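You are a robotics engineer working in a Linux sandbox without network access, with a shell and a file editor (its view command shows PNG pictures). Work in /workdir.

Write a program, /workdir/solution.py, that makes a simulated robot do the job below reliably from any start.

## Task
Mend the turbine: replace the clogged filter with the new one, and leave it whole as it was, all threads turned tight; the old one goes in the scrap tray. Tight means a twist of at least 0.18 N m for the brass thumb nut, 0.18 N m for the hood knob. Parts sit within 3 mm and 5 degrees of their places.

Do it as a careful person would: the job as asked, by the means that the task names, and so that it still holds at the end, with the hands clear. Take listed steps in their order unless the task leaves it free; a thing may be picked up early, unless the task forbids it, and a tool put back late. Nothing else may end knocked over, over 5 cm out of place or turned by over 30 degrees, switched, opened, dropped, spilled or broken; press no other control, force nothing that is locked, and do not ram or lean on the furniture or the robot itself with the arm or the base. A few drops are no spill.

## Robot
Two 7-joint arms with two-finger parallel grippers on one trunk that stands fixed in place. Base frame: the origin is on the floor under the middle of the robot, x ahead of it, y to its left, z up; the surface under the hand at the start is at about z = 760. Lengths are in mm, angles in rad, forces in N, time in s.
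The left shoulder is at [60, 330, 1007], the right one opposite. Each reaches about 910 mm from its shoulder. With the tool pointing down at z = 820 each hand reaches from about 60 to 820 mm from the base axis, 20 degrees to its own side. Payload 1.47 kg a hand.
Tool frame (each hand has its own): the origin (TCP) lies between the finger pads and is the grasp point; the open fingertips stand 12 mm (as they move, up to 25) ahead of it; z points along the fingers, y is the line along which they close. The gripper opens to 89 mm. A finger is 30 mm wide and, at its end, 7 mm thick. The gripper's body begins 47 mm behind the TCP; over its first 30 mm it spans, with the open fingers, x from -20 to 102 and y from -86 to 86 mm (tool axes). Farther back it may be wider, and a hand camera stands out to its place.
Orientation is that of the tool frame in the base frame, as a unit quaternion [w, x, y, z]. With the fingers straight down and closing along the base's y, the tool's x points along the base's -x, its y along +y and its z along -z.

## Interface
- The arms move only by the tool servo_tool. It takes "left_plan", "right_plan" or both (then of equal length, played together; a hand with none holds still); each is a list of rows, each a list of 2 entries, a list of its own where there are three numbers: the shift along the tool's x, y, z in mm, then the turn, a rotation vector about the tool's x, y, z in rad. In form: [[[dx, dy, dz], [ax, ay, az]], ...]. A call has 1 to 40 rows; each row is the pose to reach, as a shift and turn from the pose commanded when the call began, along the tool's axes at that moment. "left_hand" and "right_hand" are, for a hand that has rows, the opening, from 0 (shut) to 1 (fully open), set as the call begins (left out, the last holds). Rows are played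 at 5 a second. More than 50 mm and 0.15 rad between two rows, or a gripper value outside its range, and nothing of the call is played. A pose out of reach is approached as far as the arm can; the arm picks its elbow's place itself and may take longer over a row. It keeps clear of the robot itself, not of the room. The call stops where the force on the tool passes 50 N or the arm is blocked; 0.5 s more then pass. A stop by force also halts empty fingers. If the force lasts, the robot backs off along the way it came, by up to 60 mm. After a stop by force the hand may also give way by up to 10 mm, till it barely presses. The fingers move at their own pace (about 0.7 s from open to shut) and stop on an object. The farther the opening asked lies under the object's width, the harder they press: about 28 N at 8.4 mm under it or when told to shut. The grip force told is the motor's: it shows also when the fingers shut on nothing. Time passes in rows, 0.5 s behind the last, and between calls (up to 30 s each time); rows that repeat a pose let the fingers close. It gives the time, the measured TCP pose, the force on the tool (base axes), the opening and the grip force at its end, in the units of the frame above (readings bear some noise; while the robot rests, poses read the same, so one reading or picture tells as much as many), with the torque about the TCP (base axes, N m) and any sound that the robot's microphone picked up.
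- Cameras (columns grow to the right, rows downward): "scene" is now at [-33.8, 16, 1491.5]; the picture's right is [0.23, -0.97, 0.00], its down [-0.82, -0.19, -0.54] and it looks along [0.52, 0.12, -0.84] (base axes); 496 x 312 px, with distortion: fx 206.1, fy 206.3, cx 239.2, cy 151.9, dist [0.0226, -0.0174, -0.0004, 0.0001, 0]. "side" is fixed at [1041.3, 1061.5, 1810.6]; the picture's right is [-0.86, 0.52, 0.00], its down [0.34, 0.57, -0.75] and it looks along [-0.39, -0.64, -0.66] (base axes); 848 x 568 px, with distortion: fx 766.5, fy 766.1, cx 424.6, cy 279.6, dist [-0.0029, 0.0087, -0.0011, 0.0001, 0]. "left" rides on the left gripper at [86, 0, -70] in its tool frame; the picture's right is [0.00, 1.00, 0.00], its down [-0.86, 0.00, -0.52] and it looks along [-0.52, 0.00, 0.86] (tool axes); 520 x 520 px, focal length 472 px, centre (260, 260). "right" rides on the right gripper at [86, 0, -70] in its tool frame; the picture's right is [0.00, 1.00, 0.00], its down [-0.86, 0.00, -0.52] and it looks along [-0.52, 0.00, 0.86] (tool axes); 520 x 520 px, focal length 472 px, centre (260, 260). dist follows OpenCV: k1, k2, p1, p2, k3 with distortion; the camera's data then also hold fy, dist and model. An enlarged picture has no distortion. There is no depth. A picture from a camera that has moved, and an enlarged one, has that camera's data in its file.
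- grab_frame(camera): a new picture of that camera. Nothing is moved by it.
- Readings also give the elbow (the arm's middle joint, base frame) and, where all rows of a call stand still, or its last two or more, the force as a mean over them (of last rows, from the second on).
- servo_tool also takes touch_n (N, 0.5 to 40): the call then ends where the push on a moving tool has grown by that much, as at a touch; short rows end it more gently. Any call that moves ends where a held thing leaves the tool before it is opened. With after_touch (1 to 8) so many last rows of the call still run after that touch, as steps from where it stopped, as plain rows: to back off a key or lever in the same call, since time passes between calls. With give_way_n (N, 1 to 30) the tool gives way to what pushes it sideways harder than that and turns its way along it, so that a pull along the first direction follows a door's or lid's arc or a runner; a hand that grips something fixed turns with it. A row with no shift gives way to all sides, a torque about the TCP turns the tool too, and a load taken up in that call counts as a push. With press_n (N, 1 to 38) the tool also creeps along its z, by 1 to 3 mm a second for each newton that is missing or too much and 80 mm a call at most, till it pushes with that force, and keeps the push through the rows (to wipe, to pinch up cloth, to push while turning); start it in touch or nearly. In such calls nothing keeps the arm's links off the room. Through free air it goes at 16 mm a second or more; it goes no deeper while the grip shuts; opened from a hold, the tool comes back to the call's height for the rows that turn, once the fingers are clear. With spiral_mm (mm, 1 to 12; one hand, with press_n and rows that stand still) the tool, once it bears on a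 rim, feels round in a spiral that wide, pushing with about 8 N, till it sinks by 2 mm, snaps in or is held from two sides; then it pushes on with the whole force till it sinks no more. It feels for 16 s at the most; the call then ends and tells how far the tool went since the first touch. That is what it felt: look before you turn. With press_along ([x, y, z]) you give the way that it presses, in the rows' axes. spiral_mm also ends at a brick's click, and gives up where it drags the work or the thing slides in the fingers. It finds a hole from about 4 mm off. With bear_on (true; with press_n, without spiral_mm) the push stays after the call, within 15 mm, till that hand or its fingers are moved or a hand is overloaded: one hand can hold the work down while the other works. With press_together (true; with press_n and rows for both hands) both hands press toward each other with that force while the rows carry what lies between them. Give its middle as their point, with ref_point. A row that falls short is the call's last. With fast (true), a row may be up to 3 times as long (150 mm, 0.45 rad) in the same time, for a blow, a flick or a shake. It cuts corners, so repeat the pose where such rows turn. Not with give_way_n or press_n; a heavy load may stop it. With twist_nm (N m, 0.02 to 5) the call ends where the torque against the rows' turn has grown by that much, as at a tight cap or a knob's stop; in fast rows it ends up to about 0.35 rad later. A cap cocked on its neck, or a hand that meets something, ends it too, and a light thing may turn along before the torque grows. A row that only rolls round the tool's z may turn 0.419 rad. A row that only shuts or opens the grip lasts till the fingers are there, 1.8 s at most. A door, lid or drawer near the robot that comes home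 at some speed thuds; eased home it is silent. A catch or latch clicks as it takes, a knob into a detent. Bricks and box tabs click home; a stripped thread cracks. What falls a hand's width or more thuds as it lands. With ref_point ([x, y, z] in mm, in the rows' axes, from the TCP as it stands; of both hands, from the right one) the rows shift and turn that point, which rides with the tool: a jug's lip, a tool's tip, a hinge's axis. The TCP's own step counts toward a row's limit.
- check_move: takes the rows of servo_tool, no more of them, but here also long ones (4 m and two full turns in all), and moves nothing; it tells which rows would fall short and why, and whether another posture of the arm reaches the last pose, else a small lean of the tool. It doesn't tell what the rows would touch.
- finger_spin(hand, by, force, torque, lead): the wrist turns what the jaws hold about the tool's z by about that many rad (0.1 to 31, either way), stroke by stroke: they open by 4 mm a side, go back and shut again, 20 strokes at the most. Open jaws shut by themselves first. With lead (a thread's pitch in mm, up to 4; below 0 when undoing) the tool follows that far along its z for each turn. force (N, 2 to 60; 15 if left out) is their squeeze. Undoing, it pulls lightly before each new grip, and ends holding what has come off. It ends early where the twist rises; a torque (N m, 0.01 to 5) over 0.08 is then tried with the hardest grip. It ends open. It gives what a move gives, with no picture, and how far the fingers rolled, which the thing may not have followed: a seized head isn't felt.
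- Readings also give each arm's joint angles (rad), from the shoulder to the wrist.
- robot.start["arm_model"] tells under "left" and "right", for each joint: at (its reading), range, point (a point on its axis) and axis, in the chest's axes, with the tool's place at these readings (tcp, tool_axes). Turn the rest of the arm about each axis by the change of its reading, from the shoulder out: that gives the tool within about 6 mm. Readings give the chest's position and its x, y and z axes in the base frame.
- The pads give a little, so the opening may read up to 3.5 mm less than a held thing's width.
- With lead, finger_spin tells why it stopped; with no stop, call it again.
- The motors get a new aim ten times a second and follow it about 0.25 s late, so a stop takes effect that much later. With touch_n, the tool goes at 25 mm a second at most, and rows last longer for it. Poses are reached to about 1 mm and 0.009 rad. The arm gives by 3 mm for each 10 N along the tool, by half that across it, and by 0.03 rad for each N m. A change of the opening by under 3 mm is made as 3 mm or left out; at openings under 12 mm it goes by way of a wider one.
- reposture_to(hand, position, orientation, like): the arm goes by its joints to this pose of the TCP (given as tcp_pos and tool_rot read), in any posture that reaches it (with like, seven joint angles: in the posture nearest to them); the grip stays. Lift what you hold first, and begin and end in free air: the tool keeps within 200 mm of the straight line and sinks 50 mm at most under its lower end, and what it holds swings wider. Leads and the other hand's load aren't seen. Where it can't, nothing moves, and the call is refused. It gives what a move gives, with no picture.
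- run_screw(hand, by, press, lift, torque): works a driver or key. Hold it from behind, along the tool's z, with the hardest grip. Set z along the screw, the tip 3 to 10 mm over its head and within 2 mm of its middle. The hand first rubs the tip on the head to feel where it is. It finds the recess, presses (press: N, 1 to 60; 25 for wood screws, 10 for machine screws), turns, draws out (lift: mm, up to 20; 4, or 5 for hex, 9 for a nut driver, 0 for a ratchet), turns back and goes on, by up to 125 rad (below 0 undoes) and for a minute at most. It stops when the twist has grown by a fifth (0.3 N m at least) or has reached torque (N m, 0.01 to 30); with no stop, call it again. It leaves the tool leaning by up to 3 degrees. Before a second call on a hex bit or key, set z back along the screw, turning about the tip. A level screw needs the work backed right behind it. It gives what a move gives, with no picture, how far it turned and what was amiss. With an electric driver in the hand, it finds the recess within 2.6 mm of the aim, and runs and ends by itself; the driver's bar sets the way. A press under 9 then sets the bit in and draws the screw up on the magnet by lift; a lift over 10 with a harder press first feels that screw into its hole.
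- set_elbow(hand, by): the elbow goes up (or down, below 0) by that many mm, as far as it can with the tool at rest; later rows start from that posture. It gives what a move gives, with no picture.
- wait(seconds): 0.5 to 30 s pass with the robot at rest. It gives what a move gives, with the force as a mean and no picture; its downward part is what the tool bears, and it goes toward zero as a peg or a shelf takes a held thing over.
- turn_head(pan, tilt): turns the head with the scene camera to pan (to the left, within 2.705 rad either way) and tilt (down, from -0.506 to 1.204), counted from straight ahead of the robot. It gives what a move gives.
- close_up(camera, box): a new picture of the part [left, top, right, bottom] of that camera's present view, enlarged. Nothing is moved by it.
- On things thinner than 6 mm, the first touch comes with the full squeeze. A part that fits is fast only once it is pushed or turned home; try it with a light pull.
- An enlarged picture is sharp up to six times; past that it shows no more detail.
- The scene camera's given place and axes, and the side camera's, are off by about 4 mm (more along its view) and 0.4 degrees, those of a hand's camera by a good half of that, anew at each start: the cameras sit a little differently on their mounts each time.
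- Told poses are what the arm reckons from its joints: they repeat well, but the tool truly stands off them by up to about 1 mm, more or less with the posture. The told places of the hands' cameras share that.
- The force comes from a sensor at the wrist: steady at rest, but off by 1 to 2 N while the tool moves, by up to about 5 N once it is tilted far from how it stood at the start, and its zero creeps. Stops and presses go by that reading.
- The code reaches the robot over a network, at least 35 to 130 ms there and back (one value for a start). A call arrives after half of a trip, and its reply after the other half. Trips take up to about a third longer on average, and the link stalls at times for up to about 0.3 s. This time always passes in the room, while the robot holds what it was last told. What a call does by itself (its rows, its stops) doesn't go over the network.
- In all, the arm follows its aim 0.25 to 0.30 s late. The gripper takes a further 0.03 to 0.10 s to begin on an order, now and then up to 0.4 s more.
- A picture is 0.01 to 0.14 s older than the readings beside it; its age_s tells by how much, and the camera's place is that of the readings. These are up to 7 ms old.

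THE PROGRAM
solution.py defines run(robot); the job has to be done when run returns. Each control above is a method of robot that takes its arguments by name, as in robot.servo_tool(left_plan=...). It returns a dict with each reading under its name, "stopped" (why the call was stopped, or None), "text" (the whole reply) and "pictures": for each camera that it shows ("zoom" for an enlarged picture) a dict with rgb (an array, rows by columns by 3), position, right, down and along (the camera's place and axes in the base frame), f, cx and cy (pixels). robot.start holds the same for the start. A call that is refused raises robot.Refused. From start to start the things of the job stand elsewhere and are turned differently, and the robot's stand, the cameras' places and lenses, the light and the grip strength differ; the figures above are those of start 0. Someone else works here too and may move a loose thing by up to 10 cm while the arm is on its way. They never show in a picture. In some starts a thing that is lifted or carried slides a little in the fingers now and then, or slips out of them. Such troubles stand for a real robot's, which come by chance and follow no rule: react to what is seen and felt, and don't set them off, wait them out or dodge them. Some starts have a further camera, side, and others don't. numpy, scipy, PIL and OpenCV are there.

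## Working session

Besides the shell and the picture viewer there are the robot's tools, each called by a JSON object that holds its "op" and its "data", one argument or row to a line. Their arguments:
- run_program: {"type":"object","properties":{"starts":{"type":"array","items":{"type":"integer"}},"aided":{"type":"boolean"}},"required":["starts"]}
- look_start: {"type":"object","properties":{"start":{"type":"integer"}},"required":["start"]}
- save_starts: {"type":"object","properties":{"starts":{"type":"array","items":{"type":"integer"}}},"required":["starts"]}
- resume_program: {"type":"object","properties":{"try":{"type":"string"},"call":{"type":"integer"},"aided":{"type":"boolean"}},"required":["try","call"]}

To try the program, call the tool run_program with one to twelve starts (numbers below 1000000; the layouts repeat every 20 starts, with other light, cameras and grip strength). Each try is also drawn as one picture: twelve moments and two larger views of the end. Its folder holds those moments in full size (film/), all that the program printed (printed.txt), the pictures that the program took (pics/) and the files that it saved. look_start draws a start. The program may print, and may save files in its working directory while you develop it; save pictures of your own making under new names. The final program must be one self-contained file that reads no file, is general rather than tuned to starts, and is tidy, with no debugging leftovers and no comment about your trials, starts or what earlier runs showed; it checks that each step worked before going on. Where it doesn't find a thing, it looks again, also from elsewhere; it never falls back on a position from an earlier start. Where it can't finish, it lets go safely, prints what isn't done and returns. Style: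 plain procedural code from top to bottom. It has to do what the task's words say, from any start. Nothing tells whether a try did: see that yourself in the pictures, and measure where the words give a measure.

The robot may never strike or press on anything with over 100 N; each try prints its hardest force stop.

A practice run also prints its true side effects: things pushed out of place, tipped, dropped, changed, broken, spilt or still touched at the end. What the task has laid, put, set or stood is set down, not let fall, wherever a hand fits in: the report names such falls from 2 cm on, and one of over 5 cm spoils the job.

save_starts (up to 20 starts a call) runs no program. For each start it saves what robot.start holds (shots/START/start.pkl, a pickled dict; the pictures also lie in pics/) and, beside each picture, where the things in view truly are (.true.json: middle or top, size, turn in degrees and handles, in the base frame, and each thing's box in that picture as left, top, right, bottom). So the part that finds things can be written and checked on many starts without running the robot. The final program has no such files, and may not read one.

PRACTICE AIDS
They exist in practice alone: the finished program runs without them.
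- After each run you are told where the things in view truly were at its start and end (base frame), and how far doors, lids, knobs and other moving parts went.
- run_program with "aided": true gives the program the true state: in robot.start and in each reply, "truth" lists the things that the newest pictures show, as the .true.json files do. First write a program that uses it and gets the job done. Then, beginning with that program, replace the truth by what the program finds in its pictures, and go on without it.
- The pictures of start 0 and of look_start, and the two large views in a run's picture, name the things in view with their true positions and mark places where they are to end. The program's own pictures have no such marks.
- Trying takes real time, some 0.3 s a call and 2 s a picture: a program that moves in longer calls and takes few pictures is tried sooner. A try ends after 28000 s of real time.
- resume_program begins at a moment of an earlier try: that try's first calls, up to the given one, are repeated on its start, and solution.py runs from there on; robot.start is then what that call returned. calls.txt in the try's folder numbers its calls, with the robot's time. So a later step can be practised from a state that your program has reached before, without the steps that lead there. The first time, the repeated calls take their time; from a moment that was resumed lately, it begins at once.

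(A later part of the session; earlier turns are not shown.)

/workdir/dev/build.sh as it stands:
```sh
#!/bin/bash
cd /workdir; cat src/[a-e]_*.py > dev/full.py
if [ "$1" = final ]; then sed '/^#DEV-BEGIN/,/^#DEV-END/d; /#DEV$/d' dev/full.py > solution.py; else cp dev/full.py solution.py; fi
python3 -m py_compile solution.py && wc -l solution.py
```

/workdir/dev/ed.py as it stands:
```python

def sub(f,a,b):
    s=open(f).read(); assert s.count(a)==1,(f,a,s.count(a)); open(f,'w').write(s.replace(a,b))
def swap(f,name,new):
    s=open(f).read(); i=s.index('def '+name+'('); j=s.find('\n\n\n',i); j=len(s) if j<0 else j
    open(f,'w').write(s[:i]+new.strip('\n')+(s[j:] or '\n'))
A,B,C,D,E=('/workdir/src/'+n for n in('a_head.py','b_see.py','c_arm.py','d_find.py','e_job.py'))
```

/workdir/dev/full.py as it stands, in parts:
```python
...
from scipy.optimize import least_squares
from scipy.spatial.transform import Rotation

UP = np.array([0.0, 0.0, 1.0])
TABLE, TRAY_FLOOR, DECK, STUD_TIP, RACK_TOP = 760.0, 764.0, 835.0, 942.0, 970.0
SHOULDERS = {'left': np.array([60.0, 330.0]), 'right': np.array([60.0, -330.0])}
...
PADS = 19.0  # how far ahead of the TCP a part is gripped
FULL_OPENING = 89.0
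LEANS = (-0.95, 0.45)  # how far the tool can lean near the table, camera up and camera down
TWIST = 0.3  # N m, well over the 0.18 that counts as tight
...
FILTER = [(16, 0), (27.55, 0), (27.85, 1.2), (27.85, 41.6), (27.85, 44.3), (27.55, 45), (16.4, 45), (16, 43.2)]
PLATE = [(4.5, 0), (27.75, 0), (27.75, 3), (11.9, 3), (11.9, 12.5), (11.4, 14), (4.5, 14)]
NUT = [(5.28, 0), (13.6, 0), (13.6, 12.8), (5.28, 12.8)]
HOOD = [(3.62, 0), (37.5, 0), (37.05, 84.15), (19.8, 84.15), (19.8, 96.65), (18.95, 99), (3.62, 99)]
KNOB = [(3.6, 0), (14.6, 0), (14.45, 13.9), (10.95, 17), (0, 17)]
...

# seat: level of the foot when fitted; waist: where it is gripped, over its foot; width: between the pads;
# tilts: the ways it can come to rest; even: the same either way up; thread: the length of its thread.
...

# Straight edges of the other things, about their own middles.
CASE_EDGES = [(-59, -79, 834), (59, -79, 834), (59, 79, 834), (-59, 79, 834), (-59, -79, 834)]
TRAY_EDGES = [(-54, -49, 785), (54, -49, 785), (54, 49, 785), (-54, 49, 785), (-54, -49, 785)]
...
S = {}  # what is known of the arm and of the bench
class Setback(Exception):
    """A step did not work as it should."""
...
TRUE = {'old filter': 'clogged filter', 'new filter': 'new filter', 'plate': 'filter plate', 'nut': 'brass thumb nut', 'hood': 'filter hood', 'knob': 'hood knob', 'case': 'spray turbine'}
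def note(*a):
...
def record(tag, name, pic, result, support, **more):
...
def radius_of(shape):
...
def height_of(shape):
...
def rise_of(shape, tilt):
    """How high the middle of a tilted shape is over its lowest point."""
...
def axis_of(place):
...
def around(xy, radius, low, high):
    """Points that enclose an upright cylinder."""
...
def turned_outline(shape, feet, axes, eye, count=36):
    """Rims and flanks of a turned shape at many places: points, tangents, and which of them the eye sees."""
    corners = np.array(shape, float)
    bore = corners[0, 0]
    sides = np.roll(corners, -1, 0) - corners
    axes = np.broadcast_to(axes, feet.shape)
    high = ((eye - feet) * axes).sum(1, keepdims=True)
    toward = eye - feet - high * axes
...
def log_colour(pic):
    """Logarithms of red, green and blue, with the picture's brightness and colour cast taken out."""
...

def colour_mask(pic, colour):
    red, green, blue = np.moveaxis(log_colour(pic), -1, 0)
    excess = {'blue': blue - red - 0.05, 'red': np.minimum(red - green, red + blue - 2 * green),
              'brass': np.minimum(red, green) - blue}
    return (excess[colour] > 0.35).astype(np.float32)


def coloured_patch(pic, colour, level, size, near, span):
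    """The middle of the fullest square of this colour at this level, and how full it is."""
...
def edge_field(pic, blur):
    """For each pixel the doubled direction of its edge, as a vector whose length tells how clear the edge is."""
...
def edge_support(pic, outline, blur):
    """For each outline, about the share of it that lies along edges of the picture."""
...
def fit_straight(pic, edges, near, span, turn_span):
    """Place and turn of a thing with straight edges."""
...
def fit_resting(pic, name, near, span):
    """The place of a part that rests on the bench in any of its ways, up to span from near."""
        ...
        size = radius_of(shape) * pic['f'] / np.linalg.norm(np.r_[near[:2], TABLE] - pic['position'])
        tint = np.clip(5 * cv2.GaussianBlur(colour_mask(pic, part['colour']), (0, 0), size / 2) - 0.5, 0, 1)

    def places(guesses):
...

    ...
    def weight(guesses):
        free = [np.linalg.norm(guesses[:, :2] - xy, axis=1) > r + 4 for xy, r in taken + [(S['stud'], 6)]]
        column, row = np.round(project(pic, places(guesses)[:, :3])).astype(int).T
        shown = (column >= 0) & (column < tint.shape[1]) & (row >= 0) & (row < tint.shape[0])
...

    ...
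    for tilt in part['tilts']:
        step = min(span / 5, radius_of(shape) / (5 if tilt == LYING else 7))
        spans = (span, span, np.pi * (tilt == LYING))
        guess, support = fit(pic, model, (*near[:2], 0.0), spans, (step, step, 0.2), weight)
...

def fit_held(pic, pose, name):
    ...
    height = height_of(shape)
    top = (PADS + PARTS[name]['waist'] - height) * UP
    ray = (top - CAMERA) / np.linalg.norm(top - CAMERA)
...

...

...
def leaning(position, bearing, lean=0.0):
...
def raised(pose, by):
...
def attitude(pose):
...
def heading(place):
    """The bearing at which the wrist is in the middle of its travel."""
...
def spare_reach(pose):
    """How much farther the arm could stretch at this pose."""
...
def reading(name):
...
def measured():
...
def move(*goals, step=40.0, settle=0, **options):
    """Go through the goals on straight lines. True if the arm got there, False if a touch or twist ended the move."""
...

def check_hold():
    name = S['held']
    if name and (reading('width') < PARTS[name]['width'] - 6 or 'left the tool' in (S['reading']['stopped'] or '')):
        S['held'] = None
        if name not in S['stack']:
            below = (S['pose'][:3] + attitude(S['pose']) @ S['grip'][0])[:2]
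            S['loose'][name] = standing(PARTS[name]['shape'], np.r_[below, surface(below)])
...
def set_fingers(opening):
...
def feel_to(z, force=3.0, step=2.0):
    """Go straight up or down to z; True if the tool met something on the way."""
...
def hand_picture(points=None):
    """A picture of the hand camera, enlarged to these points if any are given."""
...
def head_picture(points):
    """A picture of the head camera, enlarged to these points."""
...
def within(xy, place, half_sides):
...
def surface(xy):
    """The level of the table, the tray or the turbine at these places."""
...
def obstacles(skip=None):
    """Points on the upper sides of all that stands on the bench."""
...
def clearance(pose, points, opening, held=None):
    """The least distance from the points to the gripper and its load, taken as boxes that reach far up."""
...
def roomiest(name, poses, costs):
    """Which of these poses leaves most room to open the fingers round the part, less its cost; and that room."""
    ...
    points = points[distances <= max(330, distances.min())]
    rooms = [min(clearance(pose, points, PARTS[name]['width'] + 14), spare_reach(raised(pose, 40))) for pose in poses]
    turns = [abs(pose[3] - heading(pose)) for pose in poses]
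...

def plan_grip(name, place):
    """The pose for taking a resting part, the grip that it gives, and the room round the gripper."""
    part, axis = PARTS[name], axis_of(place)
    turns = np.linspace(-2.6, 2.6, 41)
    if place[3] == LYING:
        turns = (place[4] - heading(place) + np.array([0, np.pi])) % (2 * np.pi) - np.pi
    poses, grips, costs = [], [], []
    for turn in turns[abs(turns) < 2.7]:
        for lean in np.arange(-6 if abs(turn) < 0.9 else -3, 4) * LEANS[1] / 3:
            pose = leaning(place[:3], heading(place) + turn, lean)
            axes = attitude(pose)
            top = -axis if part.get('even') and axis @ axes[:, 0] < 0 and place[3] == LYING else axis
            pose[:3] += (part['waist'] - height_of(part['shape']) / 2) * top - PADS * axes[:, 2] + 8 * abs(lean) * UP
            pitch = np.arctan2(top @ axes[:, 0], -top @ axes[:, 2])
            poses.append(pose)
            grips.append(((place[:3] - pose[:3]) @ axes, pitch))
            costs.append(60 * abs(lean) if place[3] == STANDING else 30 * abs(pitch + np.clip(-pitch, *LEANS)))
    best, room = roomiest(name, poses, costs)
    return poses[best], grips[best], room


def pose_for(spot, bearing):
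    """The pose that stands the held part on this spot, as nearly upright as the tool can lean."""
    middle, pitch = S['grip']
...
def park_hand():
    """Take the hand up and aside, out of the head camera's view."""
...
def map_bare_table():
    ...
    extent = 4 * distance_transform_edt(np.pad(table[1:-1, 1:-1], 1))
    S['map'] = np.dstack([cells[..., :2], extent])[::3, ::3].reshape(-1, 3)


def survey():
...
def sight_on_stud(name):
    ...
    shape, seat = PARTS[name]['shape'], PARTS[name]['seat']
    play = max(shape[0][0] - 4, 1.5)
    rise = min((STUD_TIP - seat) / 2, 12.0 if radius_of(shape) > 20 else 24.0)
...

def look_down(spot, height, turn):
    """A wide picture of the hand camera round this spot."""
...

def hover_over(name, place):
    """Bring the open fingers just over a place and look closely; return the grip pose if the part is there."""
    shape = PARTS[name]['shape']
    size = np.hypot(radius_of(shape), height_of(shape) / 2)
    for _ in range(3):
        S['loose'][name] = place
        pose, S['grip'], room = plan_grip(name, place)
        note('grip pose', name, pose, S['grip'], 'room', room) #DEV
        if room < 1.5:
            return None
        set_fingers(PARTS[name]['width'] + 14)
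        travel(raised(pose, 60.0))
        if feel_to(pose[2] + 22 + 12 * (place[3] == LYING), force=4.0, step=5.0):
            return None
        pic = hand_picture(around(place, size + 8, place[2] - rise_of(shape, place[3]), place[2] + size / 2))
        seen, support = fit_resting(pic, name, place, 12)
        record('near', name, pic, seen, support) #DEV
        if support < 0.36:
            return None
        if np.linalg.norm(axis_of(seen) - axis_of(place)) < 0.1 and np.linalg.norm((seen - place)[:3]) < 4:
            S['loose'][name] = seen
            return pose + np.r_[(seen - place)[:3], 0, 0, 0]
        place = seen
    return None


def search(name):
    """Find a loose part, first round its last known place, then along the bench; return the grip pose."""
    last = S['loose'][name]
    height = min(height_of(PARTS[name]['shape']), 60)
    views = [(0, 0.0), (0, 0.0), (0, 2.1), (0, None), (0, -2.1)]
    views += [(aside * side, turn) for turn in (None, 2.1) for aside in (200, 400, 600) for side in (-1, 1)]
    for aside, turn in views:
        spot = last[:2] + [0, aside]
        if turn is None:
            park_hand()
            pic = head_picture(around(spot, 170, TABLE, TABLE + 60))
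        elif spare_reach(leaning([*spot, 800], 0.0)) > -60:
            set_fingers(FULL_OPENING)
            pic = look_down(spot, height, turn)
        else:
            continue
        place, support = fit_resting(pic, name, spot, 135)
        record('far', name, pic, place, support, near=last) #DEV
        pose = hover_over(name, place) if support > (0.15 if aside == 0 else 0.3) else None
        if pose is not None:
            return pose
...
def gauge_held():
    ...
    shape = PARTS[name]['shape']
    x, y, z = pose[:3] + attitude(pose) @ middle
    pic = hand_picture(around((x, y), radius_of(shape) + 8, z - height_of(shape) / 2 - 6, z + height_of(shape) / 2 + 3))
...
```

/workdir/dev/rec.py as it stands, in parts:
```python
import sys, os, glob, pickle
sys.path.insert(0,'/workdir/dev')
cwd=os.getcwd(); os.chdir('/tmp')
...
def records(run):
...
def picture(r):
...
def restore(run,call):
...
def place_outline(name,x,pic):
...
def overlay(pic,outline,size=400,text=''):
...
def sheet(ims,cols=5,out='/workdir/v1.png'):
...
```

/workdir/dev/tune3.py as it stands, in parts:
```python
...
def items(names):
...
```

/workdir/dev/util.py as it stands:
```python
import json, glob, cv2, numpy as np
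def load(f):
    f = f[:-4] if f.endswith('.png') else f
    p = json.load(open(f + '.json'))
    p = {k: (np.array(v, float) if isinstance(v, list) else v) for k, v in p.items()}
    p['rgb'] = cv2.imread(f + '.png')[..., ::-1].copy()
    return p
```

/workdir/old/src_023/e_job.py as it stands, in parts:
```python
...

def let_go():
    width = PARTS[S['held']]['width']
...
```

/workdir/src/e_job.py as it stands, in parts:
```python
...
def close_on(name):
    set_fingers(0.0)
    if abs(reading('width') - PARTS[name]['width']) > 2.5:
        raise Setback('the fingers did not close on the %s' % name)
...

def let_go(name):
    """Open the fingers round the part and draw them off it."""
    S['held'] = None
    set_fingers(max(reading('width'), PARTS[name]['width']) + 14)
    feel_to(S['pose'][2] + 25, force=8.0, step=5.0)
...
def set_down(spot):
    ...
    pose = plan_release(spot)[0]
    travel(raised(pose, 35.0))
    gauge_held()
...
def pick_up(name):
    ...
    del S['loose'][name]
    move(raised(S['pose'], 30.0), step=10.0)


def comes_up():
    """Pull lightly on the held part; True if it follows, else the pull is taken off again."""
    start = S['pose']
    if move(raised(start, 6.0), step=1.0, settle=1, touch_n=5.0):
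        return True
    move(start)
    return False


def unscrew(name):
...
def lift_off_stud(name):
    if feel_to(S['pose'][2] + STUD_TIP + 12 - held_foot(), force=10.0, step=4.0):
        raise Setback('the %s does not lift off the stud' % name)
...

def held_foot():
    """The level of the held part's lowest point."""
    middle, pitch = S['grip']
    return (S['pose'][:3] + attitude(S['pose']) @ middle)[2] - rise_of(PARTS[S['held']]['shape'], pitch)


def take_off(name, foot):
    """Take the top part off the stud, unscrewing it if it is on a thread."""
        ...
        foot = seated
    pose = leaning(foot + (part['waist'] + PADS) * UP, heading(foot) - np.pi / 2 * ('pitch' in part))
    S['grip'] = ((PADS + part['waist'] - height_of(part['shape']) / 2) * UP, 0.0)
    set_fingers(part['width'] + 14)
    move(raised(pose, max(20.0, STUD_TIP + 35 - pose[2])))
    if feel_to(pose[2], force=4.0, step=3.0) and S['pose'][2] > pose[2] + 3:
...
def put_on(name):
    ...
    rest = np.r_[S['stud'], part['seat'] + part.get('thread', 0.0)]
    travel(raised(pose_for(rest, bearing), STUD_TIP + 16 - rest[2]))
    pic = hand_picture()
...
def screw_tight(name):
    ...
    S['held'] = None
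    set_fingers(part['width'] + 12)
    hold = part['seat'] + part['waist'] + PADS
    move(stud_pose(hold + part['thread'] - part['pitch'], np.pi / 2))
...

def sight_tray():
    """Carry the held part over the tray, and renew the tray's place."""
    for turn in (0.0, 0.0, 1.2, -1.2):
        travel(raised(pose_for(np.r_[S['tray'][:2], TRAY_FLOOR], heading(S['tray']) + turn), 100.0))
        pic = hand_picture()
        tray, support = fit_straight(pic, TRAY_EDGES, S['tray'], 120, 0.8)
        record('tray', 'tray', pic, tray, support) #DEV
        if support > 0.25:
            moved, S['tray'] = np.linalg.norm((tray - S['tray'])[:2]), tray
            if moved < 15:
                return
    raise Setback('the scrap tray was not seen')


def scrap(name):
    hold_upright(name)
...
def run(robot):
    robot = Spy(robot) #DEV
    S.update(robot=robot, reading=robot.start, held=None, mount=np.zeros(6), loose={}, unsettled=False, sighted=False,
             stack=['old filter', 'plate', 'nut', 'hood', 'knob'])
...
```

View /workdir/v1.png

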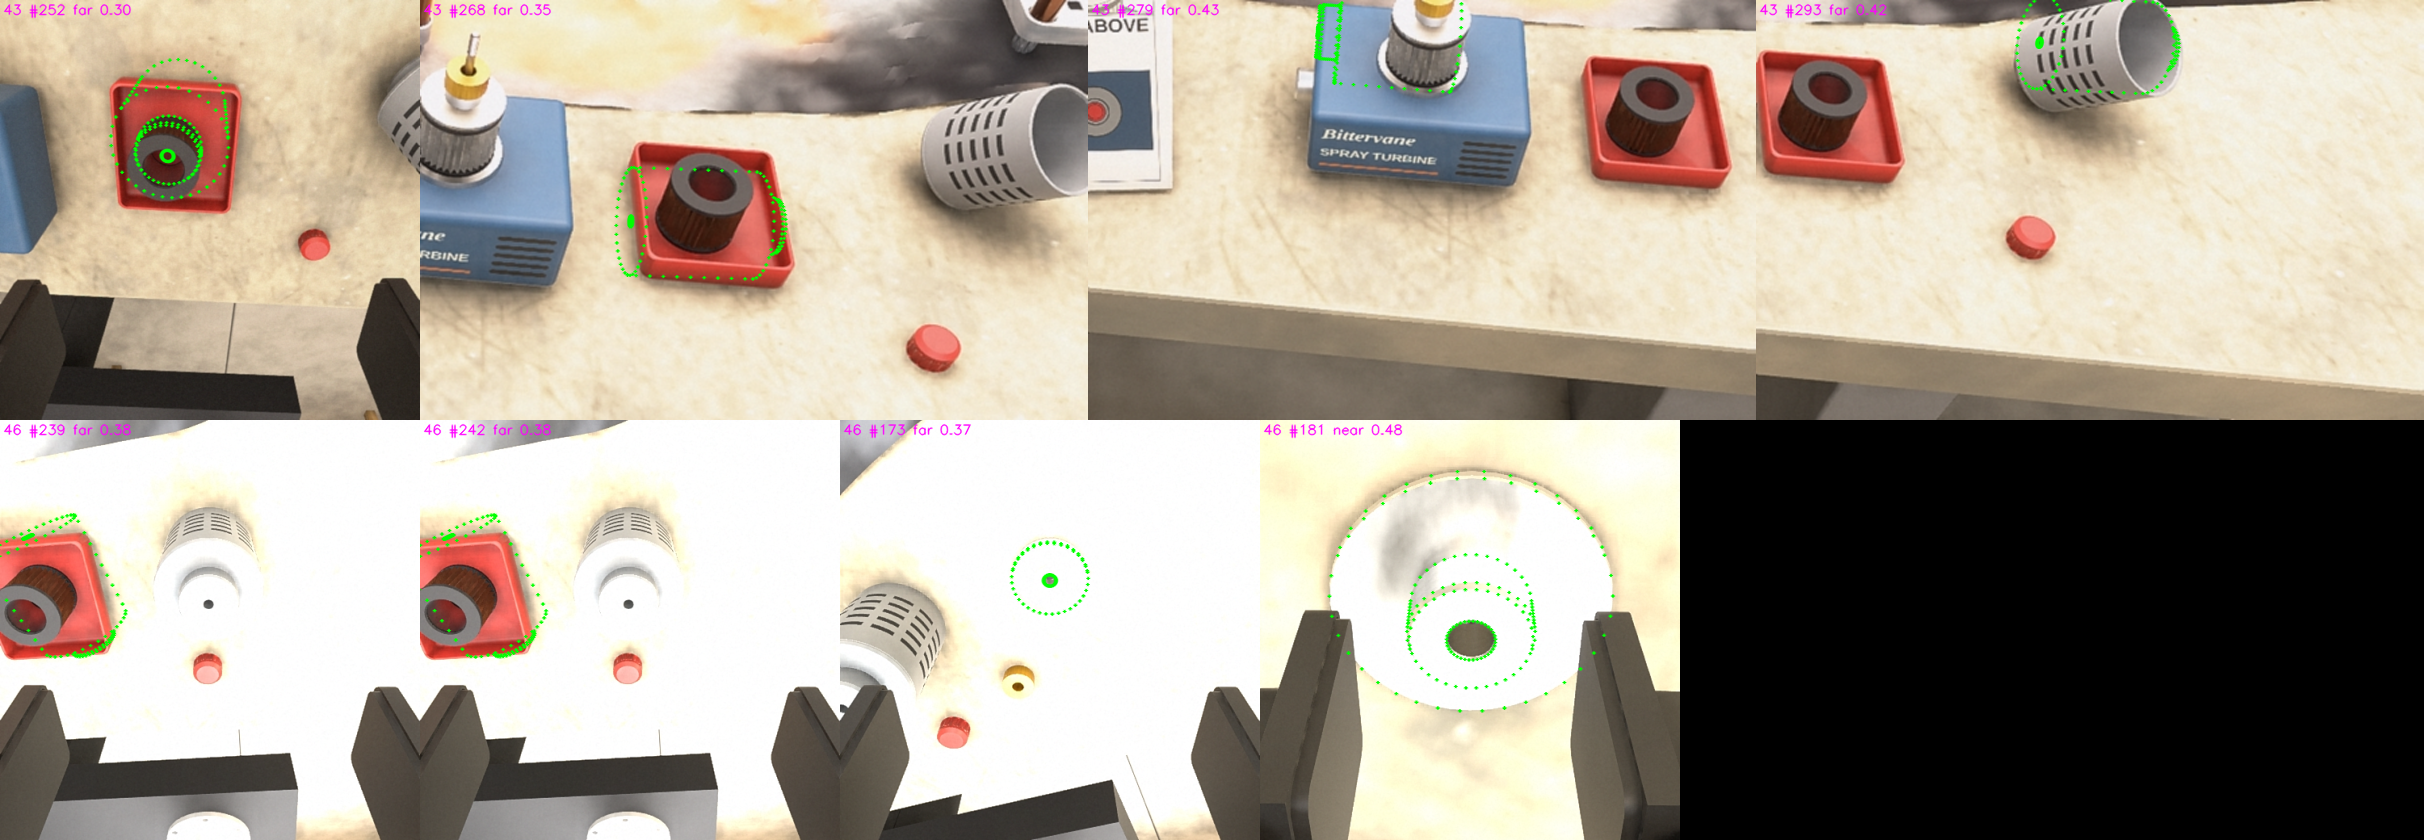

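View /workdir/runs/024_start43/film.png

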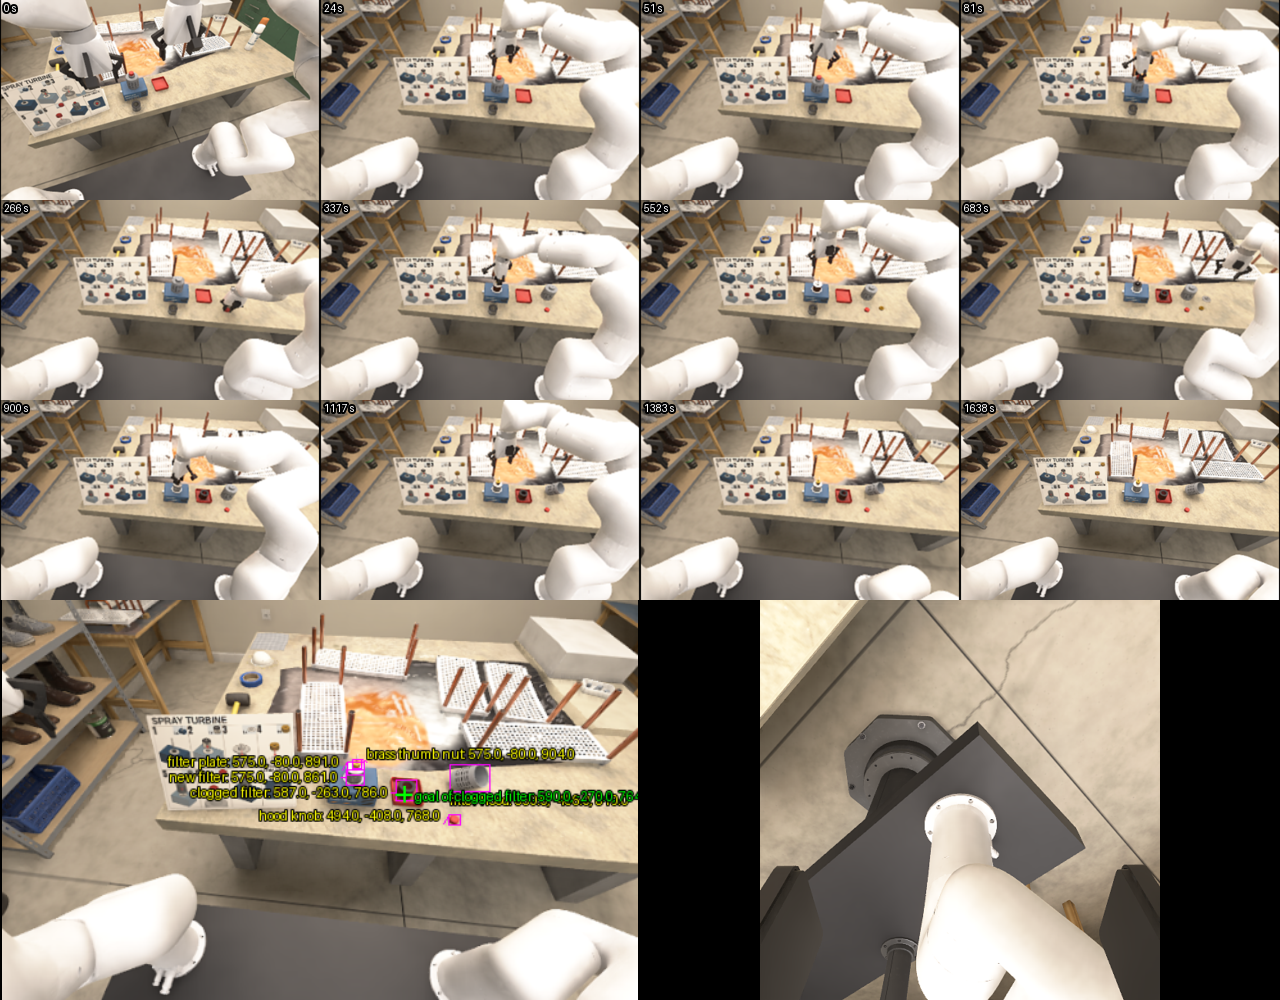

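```bash
cd /workdir; cp -r src old/src_024; cat > /tmp/e.py <<'EOF'
import sys; sys.path.insert(0,'/workdir/dev')
from ed import *
sub(A,"from scipy.spatial.transform","from scipy.sparse import csr_matrix\nfrom scipy.sparse.csgraph import dijkstra\nfrom scipy.spatial import cKDTree\nfrom scipy.spatial.transform")
sub(A,"HOOD = [(3.62, 0),","HOOD = [(0, 0),")
s=open(A).read(); i=s.index('# seat: level'); j=s.index('# Straight edges')
s=s[:i]+'''# seat: level of the foot when fitted; waist: how high over its foot it is gripped, and its width there; hem: the
# same when it is overturned; tilts: the ways it can come to rest; even: the same either way up; thread: the length
# of its thread.
STANDING, LYING, PROPPED, INVERTED = 0.0, np.pi / 2, 2.47, np.pi
PARTS = {
    'old filter': dict(shape=FILTER, seat=839.0, waist=(39.5, 55.7), tilts=(STANDING, LYING), even=True),
    'new filter': dict(shape=FILTER, seat=839.0, waist=(39.5, 55.7), tilts=(STANDING, LYING), even=True,
                       colour='grey'),
    'plate': dict(shape=PLATE, seat=884.0, waist=(10.0, 23.4), hem=(1.5, 55.5), tilts=(STANDING, INVERTED),
                  colour='grey'),
    'nut': dict(shape=NUT, seat=898.0, waist=(7.5, 27.5), tilts=(STANDING, LYING), even=True, colour='brass',
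                pitch=1.25, thread=9.0),
    'hood': dict(shape=HOOD, seat=835.0, waist=(91.0, 39.6), hem=(14.0, 75.0),
                 tilts=(STANDING, LYING, PROPPED, INVERTED), colour='grey'),
    'knob': dict(shape=KNOB, seat=934.0, waist=(8.0, 29.3), hem=(6.0, 29.3), tilts=(STANDING, LYING, INVERTED),
                 colour='red', pitch=1.0, thread=6.0),
}

'''+s[j:]
open(A,'w').write(s)
sub(A,"LEANS = (","HOVER = 18.0  # how high a part is carried over the table\nLEANS = (")
sub(B,"bore = corners[0, 0]","bore = max(corners[0, 0], corners[-1, 0])")
swap(B,'colour_mask','''
def colour_mask(pic, colour):
    red, green, blue = np.moveaxis(log_colour(pic), -1, 0)
    masks = {'blue': blue - red > 0.4, 'red': (red - green > 0.35) & (red + blue - 2 * green > 0.35),
             'brass': np.minimum(red, green) - blue > 0.35}
    masks['grey'] = ~(masks['red'] | masks['blue'] | masks['brass'])
    return masks[colour].astype(np.float32)
''')
sub(B,"""        tint = np.clip(5 * cv2.GaussianBlur(colour_mask(pic, part['colour']), (0, 0), size / 2) - 0.5, 0, 1)
""","""        share = cv2.GaussianBlur(colour_mask(pic, part['colour']), (0, 0), size / 2)
        tint = np.clip(5 * share - (2.5 if part['colour'] == 'grey' else 0.5), 0, 1)
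""")
sub(B,"""        free = [np.linalg.norm(guesses[:, :2] - xy, axis=1) > r + 4 for xy, r in taken + [(S['stud'], 6)]]
""","""        spots = guesses[:, :2]
        free = [np.linalg.norm(spots - xy, axis=1) > r + 4 for xy, r in taken + [(S['stud'], 6)]]
        free += [spots[:, 0] > S['edge'], spots[:, 0] < S['racks'], ~within(spots, S['leaflet'], (70, 210))]
""")
sub(B,"spans = (span, span, np.pi * (tilt == LYING))","spans = (span, span, np.pi * (STANDING < tilt < INVERTED))")
sub(B,"(5 if tilt == LYING else 7)","(5 if STANDING < tilt < INVERTED else 7)")
sub(B,"PARTS[name]['waist'] - height","PARTS[name]['waist'][0] - height")
sub(C,"reading('width') < PARTS[name]['width'] - 6","reading('width') < S['width'] - 6")
sub(C,"PARTS[name]['width'] + 14), spare","S['width'] + 14), spare")
swap(C,'travel','''
def follow(path):
    """Go along the path, higher where something stands in its way."""
    points = obstacles()
    for pose in path:
        while clearance(pose, points, reading('width'), S['held']) < 12:
            pose[2] += 4
    levels = np.pad(path[:, 2], 1, mode='edge')
    end = path[-1].copy()
    path[:, 2] = np.max([levels[:-2], levels[1:-1], levels[2:]], 0)
    move(*path, end, step=30.0 if S['held'] else 45.0, settle=1)


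def travel(goal):
    way = goal - S['pose']
    follow(np.linspace(S['pose'], goal, int(max(np.linalg.norm(way[:2]) / 25, np.linalg.norm(way[3:]) / 0.13)) + 2))


def route(start, goal):
    """A short way across the bench that keeps to bare table, away from its edges and from other things."""
    spots, room = S['map'][:, :2], S['map'][:, 2]
    for name, place in S['loose'].items():
        room = np.minimum(room, np.linalg.norm(spots - place[:2], axis=1) - radius_of(PARTS[name]['shape']))
    risk = 1 + np.clip(radius_of(PARTS[S['held']]['shape']) + 45 - room, 0, 60) / 15
    risk += 10 * (within(spots, S['tray'], (70, 65)) | (spots[:, 0] < S['edge'] + 30))
    tree = cKDTree(spots)
    here, there = tree.query_pairs(28, output_type='ndarray').T
    costs = np.linalg.norm(spots[here] - spots[there], axis=1) * (risk[here] + risk[there])
    first, last = tree.query([start, goal])[1]
    onward = dijkstra(csr_matrix((costs, (here, there)), [len(spots)] * 2), False, last, True)[1]
    cells = [first]
    while cells[-1] != last:
        cells.append(onward[cells[-1]])
    return np.vstack([start, spots[cells[1:-1]], goal])


def carry(goal):
    """Take the held part to the goal close over bare table, where it would come to no harm if it fell."""
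    spots = route(held_middle(S['pose'])[:2], held_middle(goal)[:2])
    path = np.linspace(S['pose'], goal, max(len(spots), int(np.linalg.norm((goal - S['pose'])[3:]) / 0.13) + 2))
    for pose, share in zip(path[1:-1], np.linspace(0, len(spots) - 1, len(path))[1:]):
        pose[:2] += [np.interp(share, range(len(spots)), column) for column in spots.T] - held_middle(pose)[:2]
        pose[2] += TABLE + HOVER - held_foot(pose)
    follow(path)
''')
sub(C,"def check_hold():",'''def held_middle(pose):
    return pose[:3] + attitude(pose) @ S['grip'][0]


def held_foot(pose):
    """The level of the held part's lowest point."""
    axis = attitude(pose) @ [np.sin(S['grip'][1]), 0, -np.cos(S['grip'][1])]
    return held_middle(pose)[2] - rise_of(PARTS[S['held']]['shape'], np.arccos(np.clip(axis[2], -1, 1)))


def check_hold():''')
sub(C,"below = (S['pose'][:3] + attitude(S['pose']) @ S['grip'][0])[:2]","below = held_middle(S['pose'])[:2]")
swap(C,'plan_grip','''
def plan_grip(name, place):
    """Choose the grip for a resting part; return its pose and the room round the gripper."""
    part, axis = PARTS[name], axis_of(place)
    level, S['width'] = part['hem' if place[3] > LYING else 'waist']
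    turns = np.linspace(-2.6, 2.6, 41)
    if STANDING < place[3] < INVERTED:
        turns = (place[4] - heading(place) + np.array([0, np.pi])) % (2 * np.pi) - np.pi
    poses, grips, costs = [], [], []
    for turn in turns[abs(turns) < 2.7]:
        for lean in np.arange(-6 if abs(turn) < 0.9 else -3, 4) * LEANS[1] / 3:
            pose = leaning(place[:3], heading(place) + turn, lean)
            axes = attitude(pose)
            top = -axis if part.get('even') and axis @ axes[:, 0] < 0 and place[3] == LYING else axis
            pose[:3] += (level - height_of(part['shape']) / 2) * top - PADS * axes[:, 2] + 8 * abs(lean) * UP
            pitch = np.arctan2(top @ axes[:, 0], -top @ axes[:, 2])
            poses.append(pose)
            grips.append(((place[:3] - pose[:3]) @ axes, pitch))
            costs.append(60 * abs(lean) if place[3] == STANDING else 30 * abs(pitch + np.clip(-pitch, *LEANS)))
    best, room = roomiest(name, poses, costs)
    S['grip'] = grips[best]
    return poses[best], room
''')
sub(D,"""    S['map'] = np.dstack([cells[..., :2], extent])[::3, ::3].reshape(-1, 3)
""","""    S['map'] = np.dstack([cells[..., :2], extent])[::3, ::3].reshape(-1, 3)
    S['edge'] = cells[extent > 12][:, 0].min() - 12
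""")
sub(D,"max(shape[0][0] - 4, 1.5)","max(shape[-1][0] - 4, 1.5)")
swap(D,'look_down','''
def look_down(name, spot, turn):
    """Look for the part round this spot with the hand camera, in the part of its view beyond the fingers."""
    bearing = heading(spot) + turn
    pose = leaning([*spot[:2] + 55 * np.array([np.cos(bearing), np.sin(bearing)]), surface(spot[:2]) + 240], bearing)
    while spare_reach(pose) < 10:
        pose[:3] += 0.02 * (np.r_[SHOULDERS[S['hand']], 1000] - pose[:3])
    set_fingers(FULL_OPENING)
    travel(pose)
    pic = hand_picture()
    place, support = fit_resting(dict(pic, rgb=pic['rgb'][:370]), name, spot, 135)
    record('far', name, pic, place, support, near=S['loose'][name]) #DEV
    return place, support


def scan_bench(name, spots):
    """The places along the bench where the head camera best sees the part."""
    park_hand()
    sightings = []
    for spot in spots:
        pic = head_picture(around(spot, 190, TABLE, TABLE + 100))
        sightings.append(fit_resting(pic, name, spot, 150))
        record('scan', name, pic, *sightings[-1]) #DEV
    return [place for place, support in sorted(sightings, key=lambda sighting: -sighting[1])[:2] if support > 0.2]
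''')
swap(D,'hover_over','''
def hover_over(name, place):
    """Bring the open fingers just over a place and look closely; return the grip pose if the part is there."""
    shape = PARTS[name]['shape']
    size = np.hypot(radius_of(shape), height_of(shape) / 2)
    for _ in range(3):
        S['loose'][name] = place
        pose, room = plan_grip(name, place)
        note('grip pose', name, pose, S['grip'], 'room', room) #DEV
        if room < 1.5:
            return None
        hover = pose[2] + (22 if place[3] == STANDING else 34)
        travel(raised(pose, max(hover, surface(place[:2]) + 2 * size + 35) - pose[2]))
        set_fingers(S['width'] + 14)
        if feel_to(hover, force=4.0, step=5.0):
            return None
        pic = hand_picture(around(place, size + 8, place[2] - rise_of(shape, place[3]), place[2] + size / 2))
        seen, support = fit_resting(pic, name, place, 12)
        record('near', name, pic, seen, support) #DEV
        if support < 0.36:
            return None
        if np.linalg.norm(np.cross(axis_of(seen), axis_of(place))) < 0.1 and np.linalg.norm((seen - place)[:4]) < 3:
            S['loose'][name] = seen
            return pose + np.r_[(seen - place)[:3], 0, 0, 0]
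        place = seen
    return None
''')
swap(D,'search','''
def search(name):
    """Find a loose part, first round its last known place, then along the bench; return the grip pose."""
    last = S['loose'][name]
    bench = [S['stud'] + [-10, aside] for aside in (0, -240, 240, -480, -720)]
    for stage in ('near', 'scan', 'sweep'):
        if stage == 'near':
            views = [(last, turn) for turn in (0.0, 0.0, 2.1, -2.1)]
        elif stage == 'scan':
            views = [(spot, turn) for spot in scan_bench(name, bench) for turn in (0.0, 1.5)]
        else:
            views = [(spot, turn) for spot in bench[:4] for turn in (0.0, 2.1)]
        for spot, turn in views:
            place, support = look_down(name, spot, turn)
            pose = hover_over(name, place) if support > (0.3 if stage == 'sweep' else 0.18) else None
            if pose is not None:
                return pose
            S['loose'][name] = last
    raise Setback('the %s was not found where the hand can take it' % name)
''')
sub(D,"""    middle, pitch = S['grip']
    if abs(pitch) > 0.5:""","""    if abs(S['grip'][1]) > 0.5:""")
sub(D,"x, y, z = pose[:3] + attitude(pose) @ middle","x, y, z = held_middle(pose)")
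sub(E,"abs(reading('width') - PARTS[name]['width']) > 2.5","abs(reading('width') - S['width']) > 2.5")
sub(E,"max(reading('width'), PARTS[name]['width']) + 14","max(reading('width'), S['width']) + 14")
s=open(E).read().replace('let_go(name)','let_go()'); i=s.index('def held_foot():'); j=s.index('def take_off'); open(E,'w').write(s[:i]+s[j:])
sub(E,"held_foot()","held_foot(S['pose'])")
sub(E,"travel(raised(pose, 35.0))","carry(raised(pose, HOVER))")
sub(E,"move(raised(S['pose'], 30.0), step=10.0)","move(raised(S['pose'], HOVER), step=10.0)")
swap(E,'comes_up','''
def comes_up():
    """Pull lightly on the held part; True if it follows, else the pull is taken off again."""
    start, level = S['pose'], measured()[2]
    if move(raised(start, 6.0), step=1.0, settle=1, touch_n=5.0) and measured()[2] > level + 2.5:
        return True
    move(start)
    return False
''')
sub(E,"""    pose = leaning(foot + (part['waist'] + PADS) * UP, heading(foot) - np.pi / 2 * ('pitch' in part))
    S['grip'] = ((PADS + part['waist'] - height_of(part['shape']) / 2) * UP, 0.0)
    set_fingers(part['width'] + 14)
""","""    level, S['width'] = part['waist']
    pose = leaning(foot + (level + PADS) * UP, heading(foot) - np.pi / 2 * ('pitch' in part))
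    S['grip'] = ((PADS + level - height_of(part['shape']) / 2) * UP, 0.0)
    set_fingers(S['width'] + 14)
""")
sub(E,"travel(raised(pose_for(rest, bearing), STUD_TIP","carry(raised(pose_for(rest, bearing), STUD_TIP")
sub(E,"""    set_fingers(part['width'] + 12)
    hold = part['seat'] + part['waist'] + PADS""","""    set_fingers(S['width'] + 12)
    hold = part['seat'] + part['waist'][0] + PADS""")
sub(E,"""        travel(raised(pose_for(np.r_[S['tray'][:2], TRAY_FLOOR], heading(S['tray']) + turn), 100.0))""","""        travel(raised(pose_for(np.r_[S['tray'][:2], TRAY_FLOOR], heading(S['tray']) + turn), 100.0))""")
sub(E,"unsettled=False, sighted=False,","unsettled=False, sighted=False, width=0.0,")
EOF
python3 /tmp/e.py; dev/build.sh; grep -n "\['width'\]" src/*.py | grep -v "S\['width'\]"; python3 dev/rec.py 400 4 024_start41:132,139 024_start46:132 024_start53:132
```

```text
1196 solution.py
```

View /workdir/v1.png

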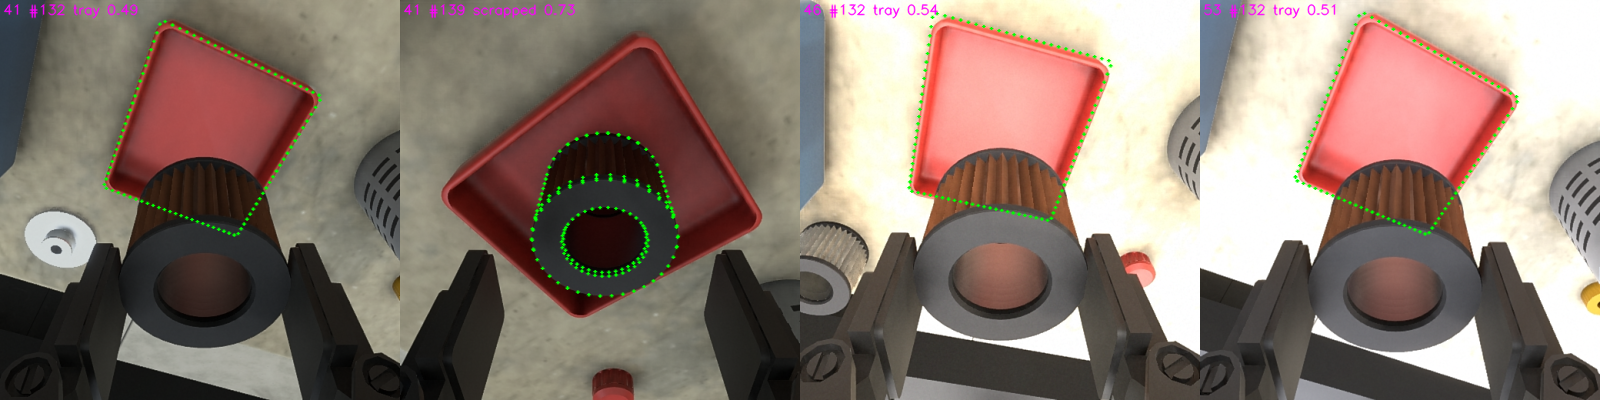

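```bash
cd /workdir; cat > /tmp/e.py <<'EOF'
import sys; sys.path.insert(0,'/workdir/dev')
from ed import *
swap(E,'sight_tray','''
def sight_tray():
    """Carry the held part over the tray, and renew the tray's place."""
    for height, turn in ((40, 0.0), (110, 0.0), (110, 0.0), (110, 2.1), (110, -2.1), (110, 0.0)):
        pose = raised(pose_for(np.r_[S['tray'][:2], TRAY_FLOOR], heading(S['tray']) + turn), height)
        (carry if height < 50 else travel)(pose)
        pic = hand_picture()
        tray, support = fit_straight(pic, TRAY_EDGES, S['tray'], 120, 0.8)
        record('tray', 'tray', pic, tray, support) #DEV
        if support > 0.3:
            moved, S['tray'] = np.linalg.norm((tray - S['tray'])[:2]), tray
            if moved < 15:
                return
    raise Setback('the scrap tray was not seen')
''')
EOF
python3 /tmp/e.py; dev/build.sh; cat > /tmp/t.py <<'EOF'
import sys; sys.path.insert(0,'/workdir/dev')
from rec import *
import time
full.note=lambda *a: None
ims=[]
for run,call,name,near in (('024_start43',252,'hood',(600,-298)),('024_start43',268,'hood',(600,-400)),('024_start43',279,'hood',(570,-80)),('024_start43',293,'hood',(600,-400)),('024_start43',308,'hood',(600,-400)),('024_start46',239,'hood',(517,-370)),('024_start46',173,'plate',None),('024_start43',325,'hood',(377,216))):
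    run='/workdir/runs/'+run; R={r['call']:r for r in records(run)}; r=R[call]; p=picture(r); restore(run,call-1)
    m=S['map']; S['edge']=m[m[:,2]>12][:,0].min()-12
    if r['head'] is None: p=dict(p,rgb=p['rgb'][:370])
    t=time.time(); pl,s=fit_resting(p,name,near or r['near'],135); print(call,pl,round(s,2),round(time.time()-t,1),S['edge']-S['stud'][0]); ims.append(overlay(p,place_outline(name,pl,p),330,'%.2f'%s))
sheet(ims,4)
EOF
python3 /tmp/t.py
```

```text
1197 solution.py
252 [ 639.38 -442.84  810.54    2.47   -2.54] 0.22 3.4 -176.88146611258662
268 [ 656.72 -495.62  797.5     1.57   -1.16] 0.45 3.5 -176.88146611258662
279 [537.66  48.91 797.5    1.57  -1.59] 0.4 3.0 -176.88146611258662
293 [ 638.44 -470.31  810.54    2.47    0.89] 0.57 3.4 -176.88146611258662
308 [ 653.2  -494.45  797.5     1.57   -0.72] 0.28 2.6 -176.88146611258662
239 [ 412.23 -233.83  810.54    2.47    2.48] 0.33 3.3 -162.04489781947484
173 [ 518.98 -502.42  767.      3.14    0.  ] 0.37 0.4 -162.28596924804623
325 [463.25 128.58 797.5    1.57   0.42] 0.26 1.4 -177.12253754115795
```

View /workdir/v1.png

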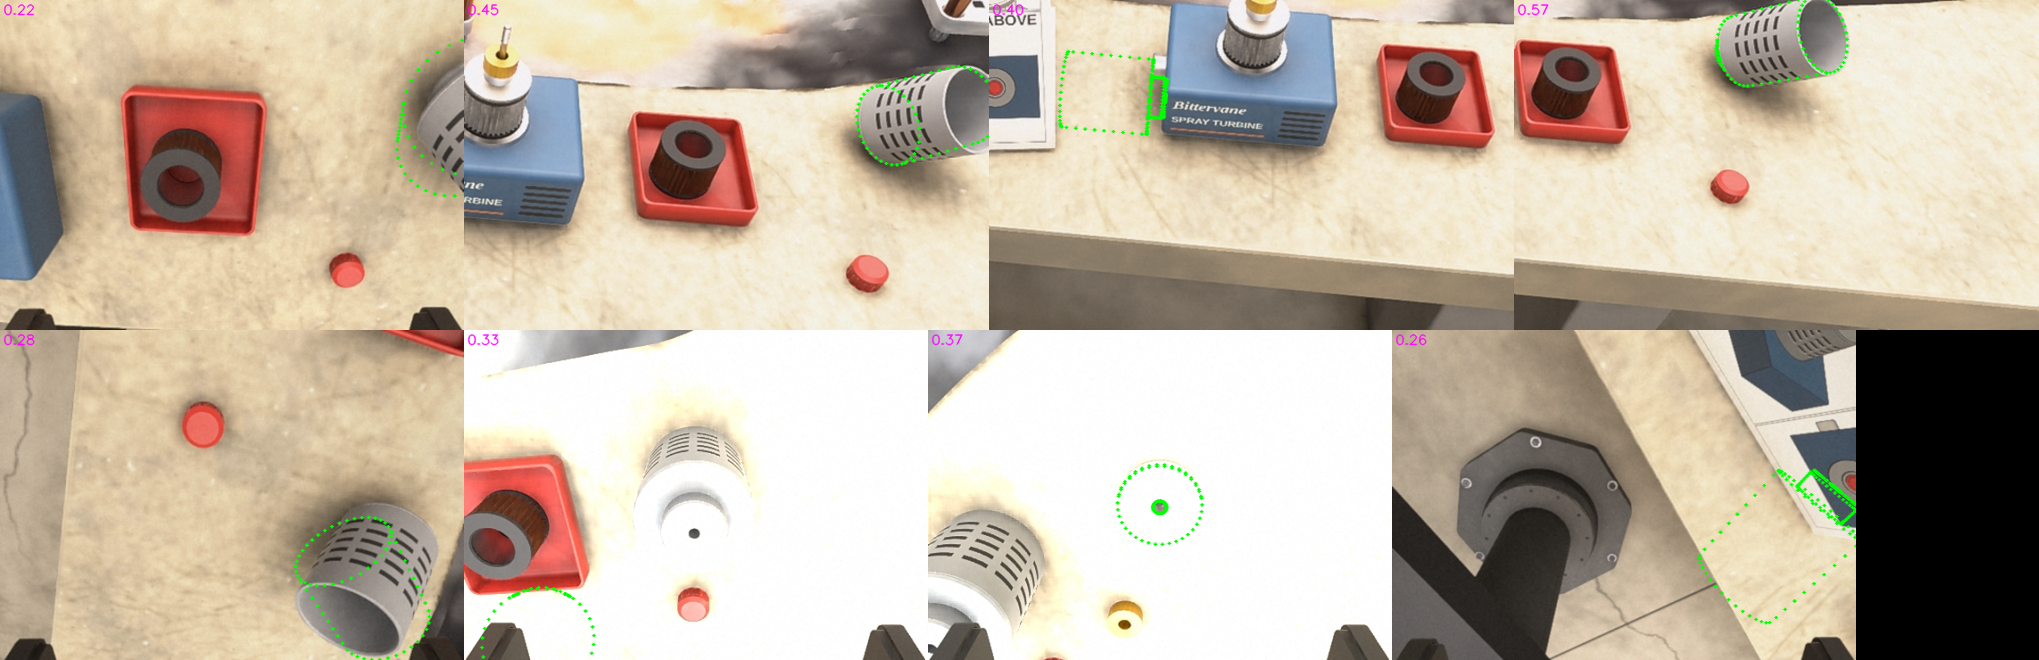

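```bash
cd /workdir; cat > /tmp/t.py <<'EOF'
import sys; sys.path.insert(0,'/workdir/dev')
from rec import *
import time
full.note=lambda *a: print('   ',*a)
ims=[]
for run,call,name,near in (('024_start43',308,'hood',(638,-470)),('024_start46',239,'hood',(517,-370)),('024_start46',173,'plate',None)):
    run='/workdir/runs/'+run; R={r['call']:r for r in records(run)}; r=R[call]; p=picture(r); restore(run,call-1)
    m=S['map']; S['edge']=m[m[:,2]>12][:,0].min()-12
    if r['head'] is None: p=dict(p,rgb=p['rgb'][:370])
    print([ (t['name'],t.get('centre')) for t in r['truth'] if t['name']==TRUE[name]])
    pl,s=fit_resting(p,name,r['near'] if near is None else near,135)
    pl,s=fit_resting(p,name,r['near'] if near is None else near,10); print(call,pl,round(s,2)); o=place_outline(name,pl,p)
    print([round(edge_support(p,o,b)[0],2) for b in(1,1.4,2,2.8,4,5.6)])
    ims.append(overlay(p,o,450,'%.2f'%s))
    f=edge_field(p,1); ims.append(overlay(dict(p,rgb=np.repeat((np.linalg.norm(f,axis=2)*255).clip(0,255).astype(np.uint8)[...,None],3,2)),None,450))
sheet(ims,2)
EOF
python3 /tmp/t.py
```

```text
[('filter hood', [639.0, -466.0, 810.0])]
          tilt 0.0 [ 631.64 -488.58    0.  ] 0.1842211310211576
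          tilt 1.5707963267948966 [ 653.23 -494.38   -0.72] 0.28185194223437465
          tilt 2.47 [ 646.67 -444.69    2.95] 0.28641934931099045
          tilt 3.141592653589793 [ 627.96 -465.98    0.  ] 0.28575287131796606
          tilt 0.0 [ 635.5 -462.     0. ] 0.1632992886982344
          tilt 1.5707963267948966 [ 648.25 -473.     -0.8 ] 0.2425980859724873
          tilt 2.47 [ 639.75 -466.5     0.85] 0.5335907532048454
          tilt 3.141592653589793 [ 628.   -465.75    0.  ] 0.2853898332440801
308 [ 639.75 -466.5   810.54    2.47    0.85] 0.53
[np.float64(0.53), np.float64(0.55), np.float64(0.58), np.float64(0.6), np.float64(0.56), np.float64(0.46)]
[('filter hood', [518.0, -369.0, 809.0])]
          tilt 0.0 [ 525.54 -370.      0.  ] 0.2746056883262601
          tilt 1.5707963267948966 [ 392.31 -340.23   -0.49] 0.1710060107868428
          tilt 2.47 [ 412.23 -233.83    2.48] 0.3325811514214595
          tilt 3.141592653589793 [ 524.53 -373.52    0.  ] 0.3121415734660053
          tilt 0.0 [ 519.   -370.25    0.  ] 0.4662171816963062
          tilt 1.5707963267948966 [ 528.   -358.25   -1.15] 0.18333078826408655
          tilt 2.47 [ 516.75 -369.25   -0.15] 0.18260264209778082
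          tilt 3.141592653589793 [ 524.5 -373.5    0. ] 0.3111732280689116
239 [ 519.   -370.25  809.5     0.      0.  ] 0.47
[np.float64(0.47), np.float64(0.48), np.float64(0.47), np.float64(0.44), np.float64(0.39), np.float64(0.32)]
[('filter plate', [518.0, -501.0, 767.0])]
          tilt 0.0 [ 419.63 -372.09    0.  ] 0.19819155797221388
          tilt 3.141592653589793 [ 518.98 -502.42    0.  ] 0.3727217080899842
          tilt 0.0 [ 518.25 -502.17    0.  ] 0.23921629115819412
          tilt 3.141592653589793 [ 519.   -502.42    0.  ] 0.37266936796605044
173 [ 519.   -502.42  767.      3.14    0.  ] 0.37
[np.float64(0.37), np.float64(0.4), np.float64(0.43), np.float64(0.46), np.float64(0.47), np.float64(0.43)]
```

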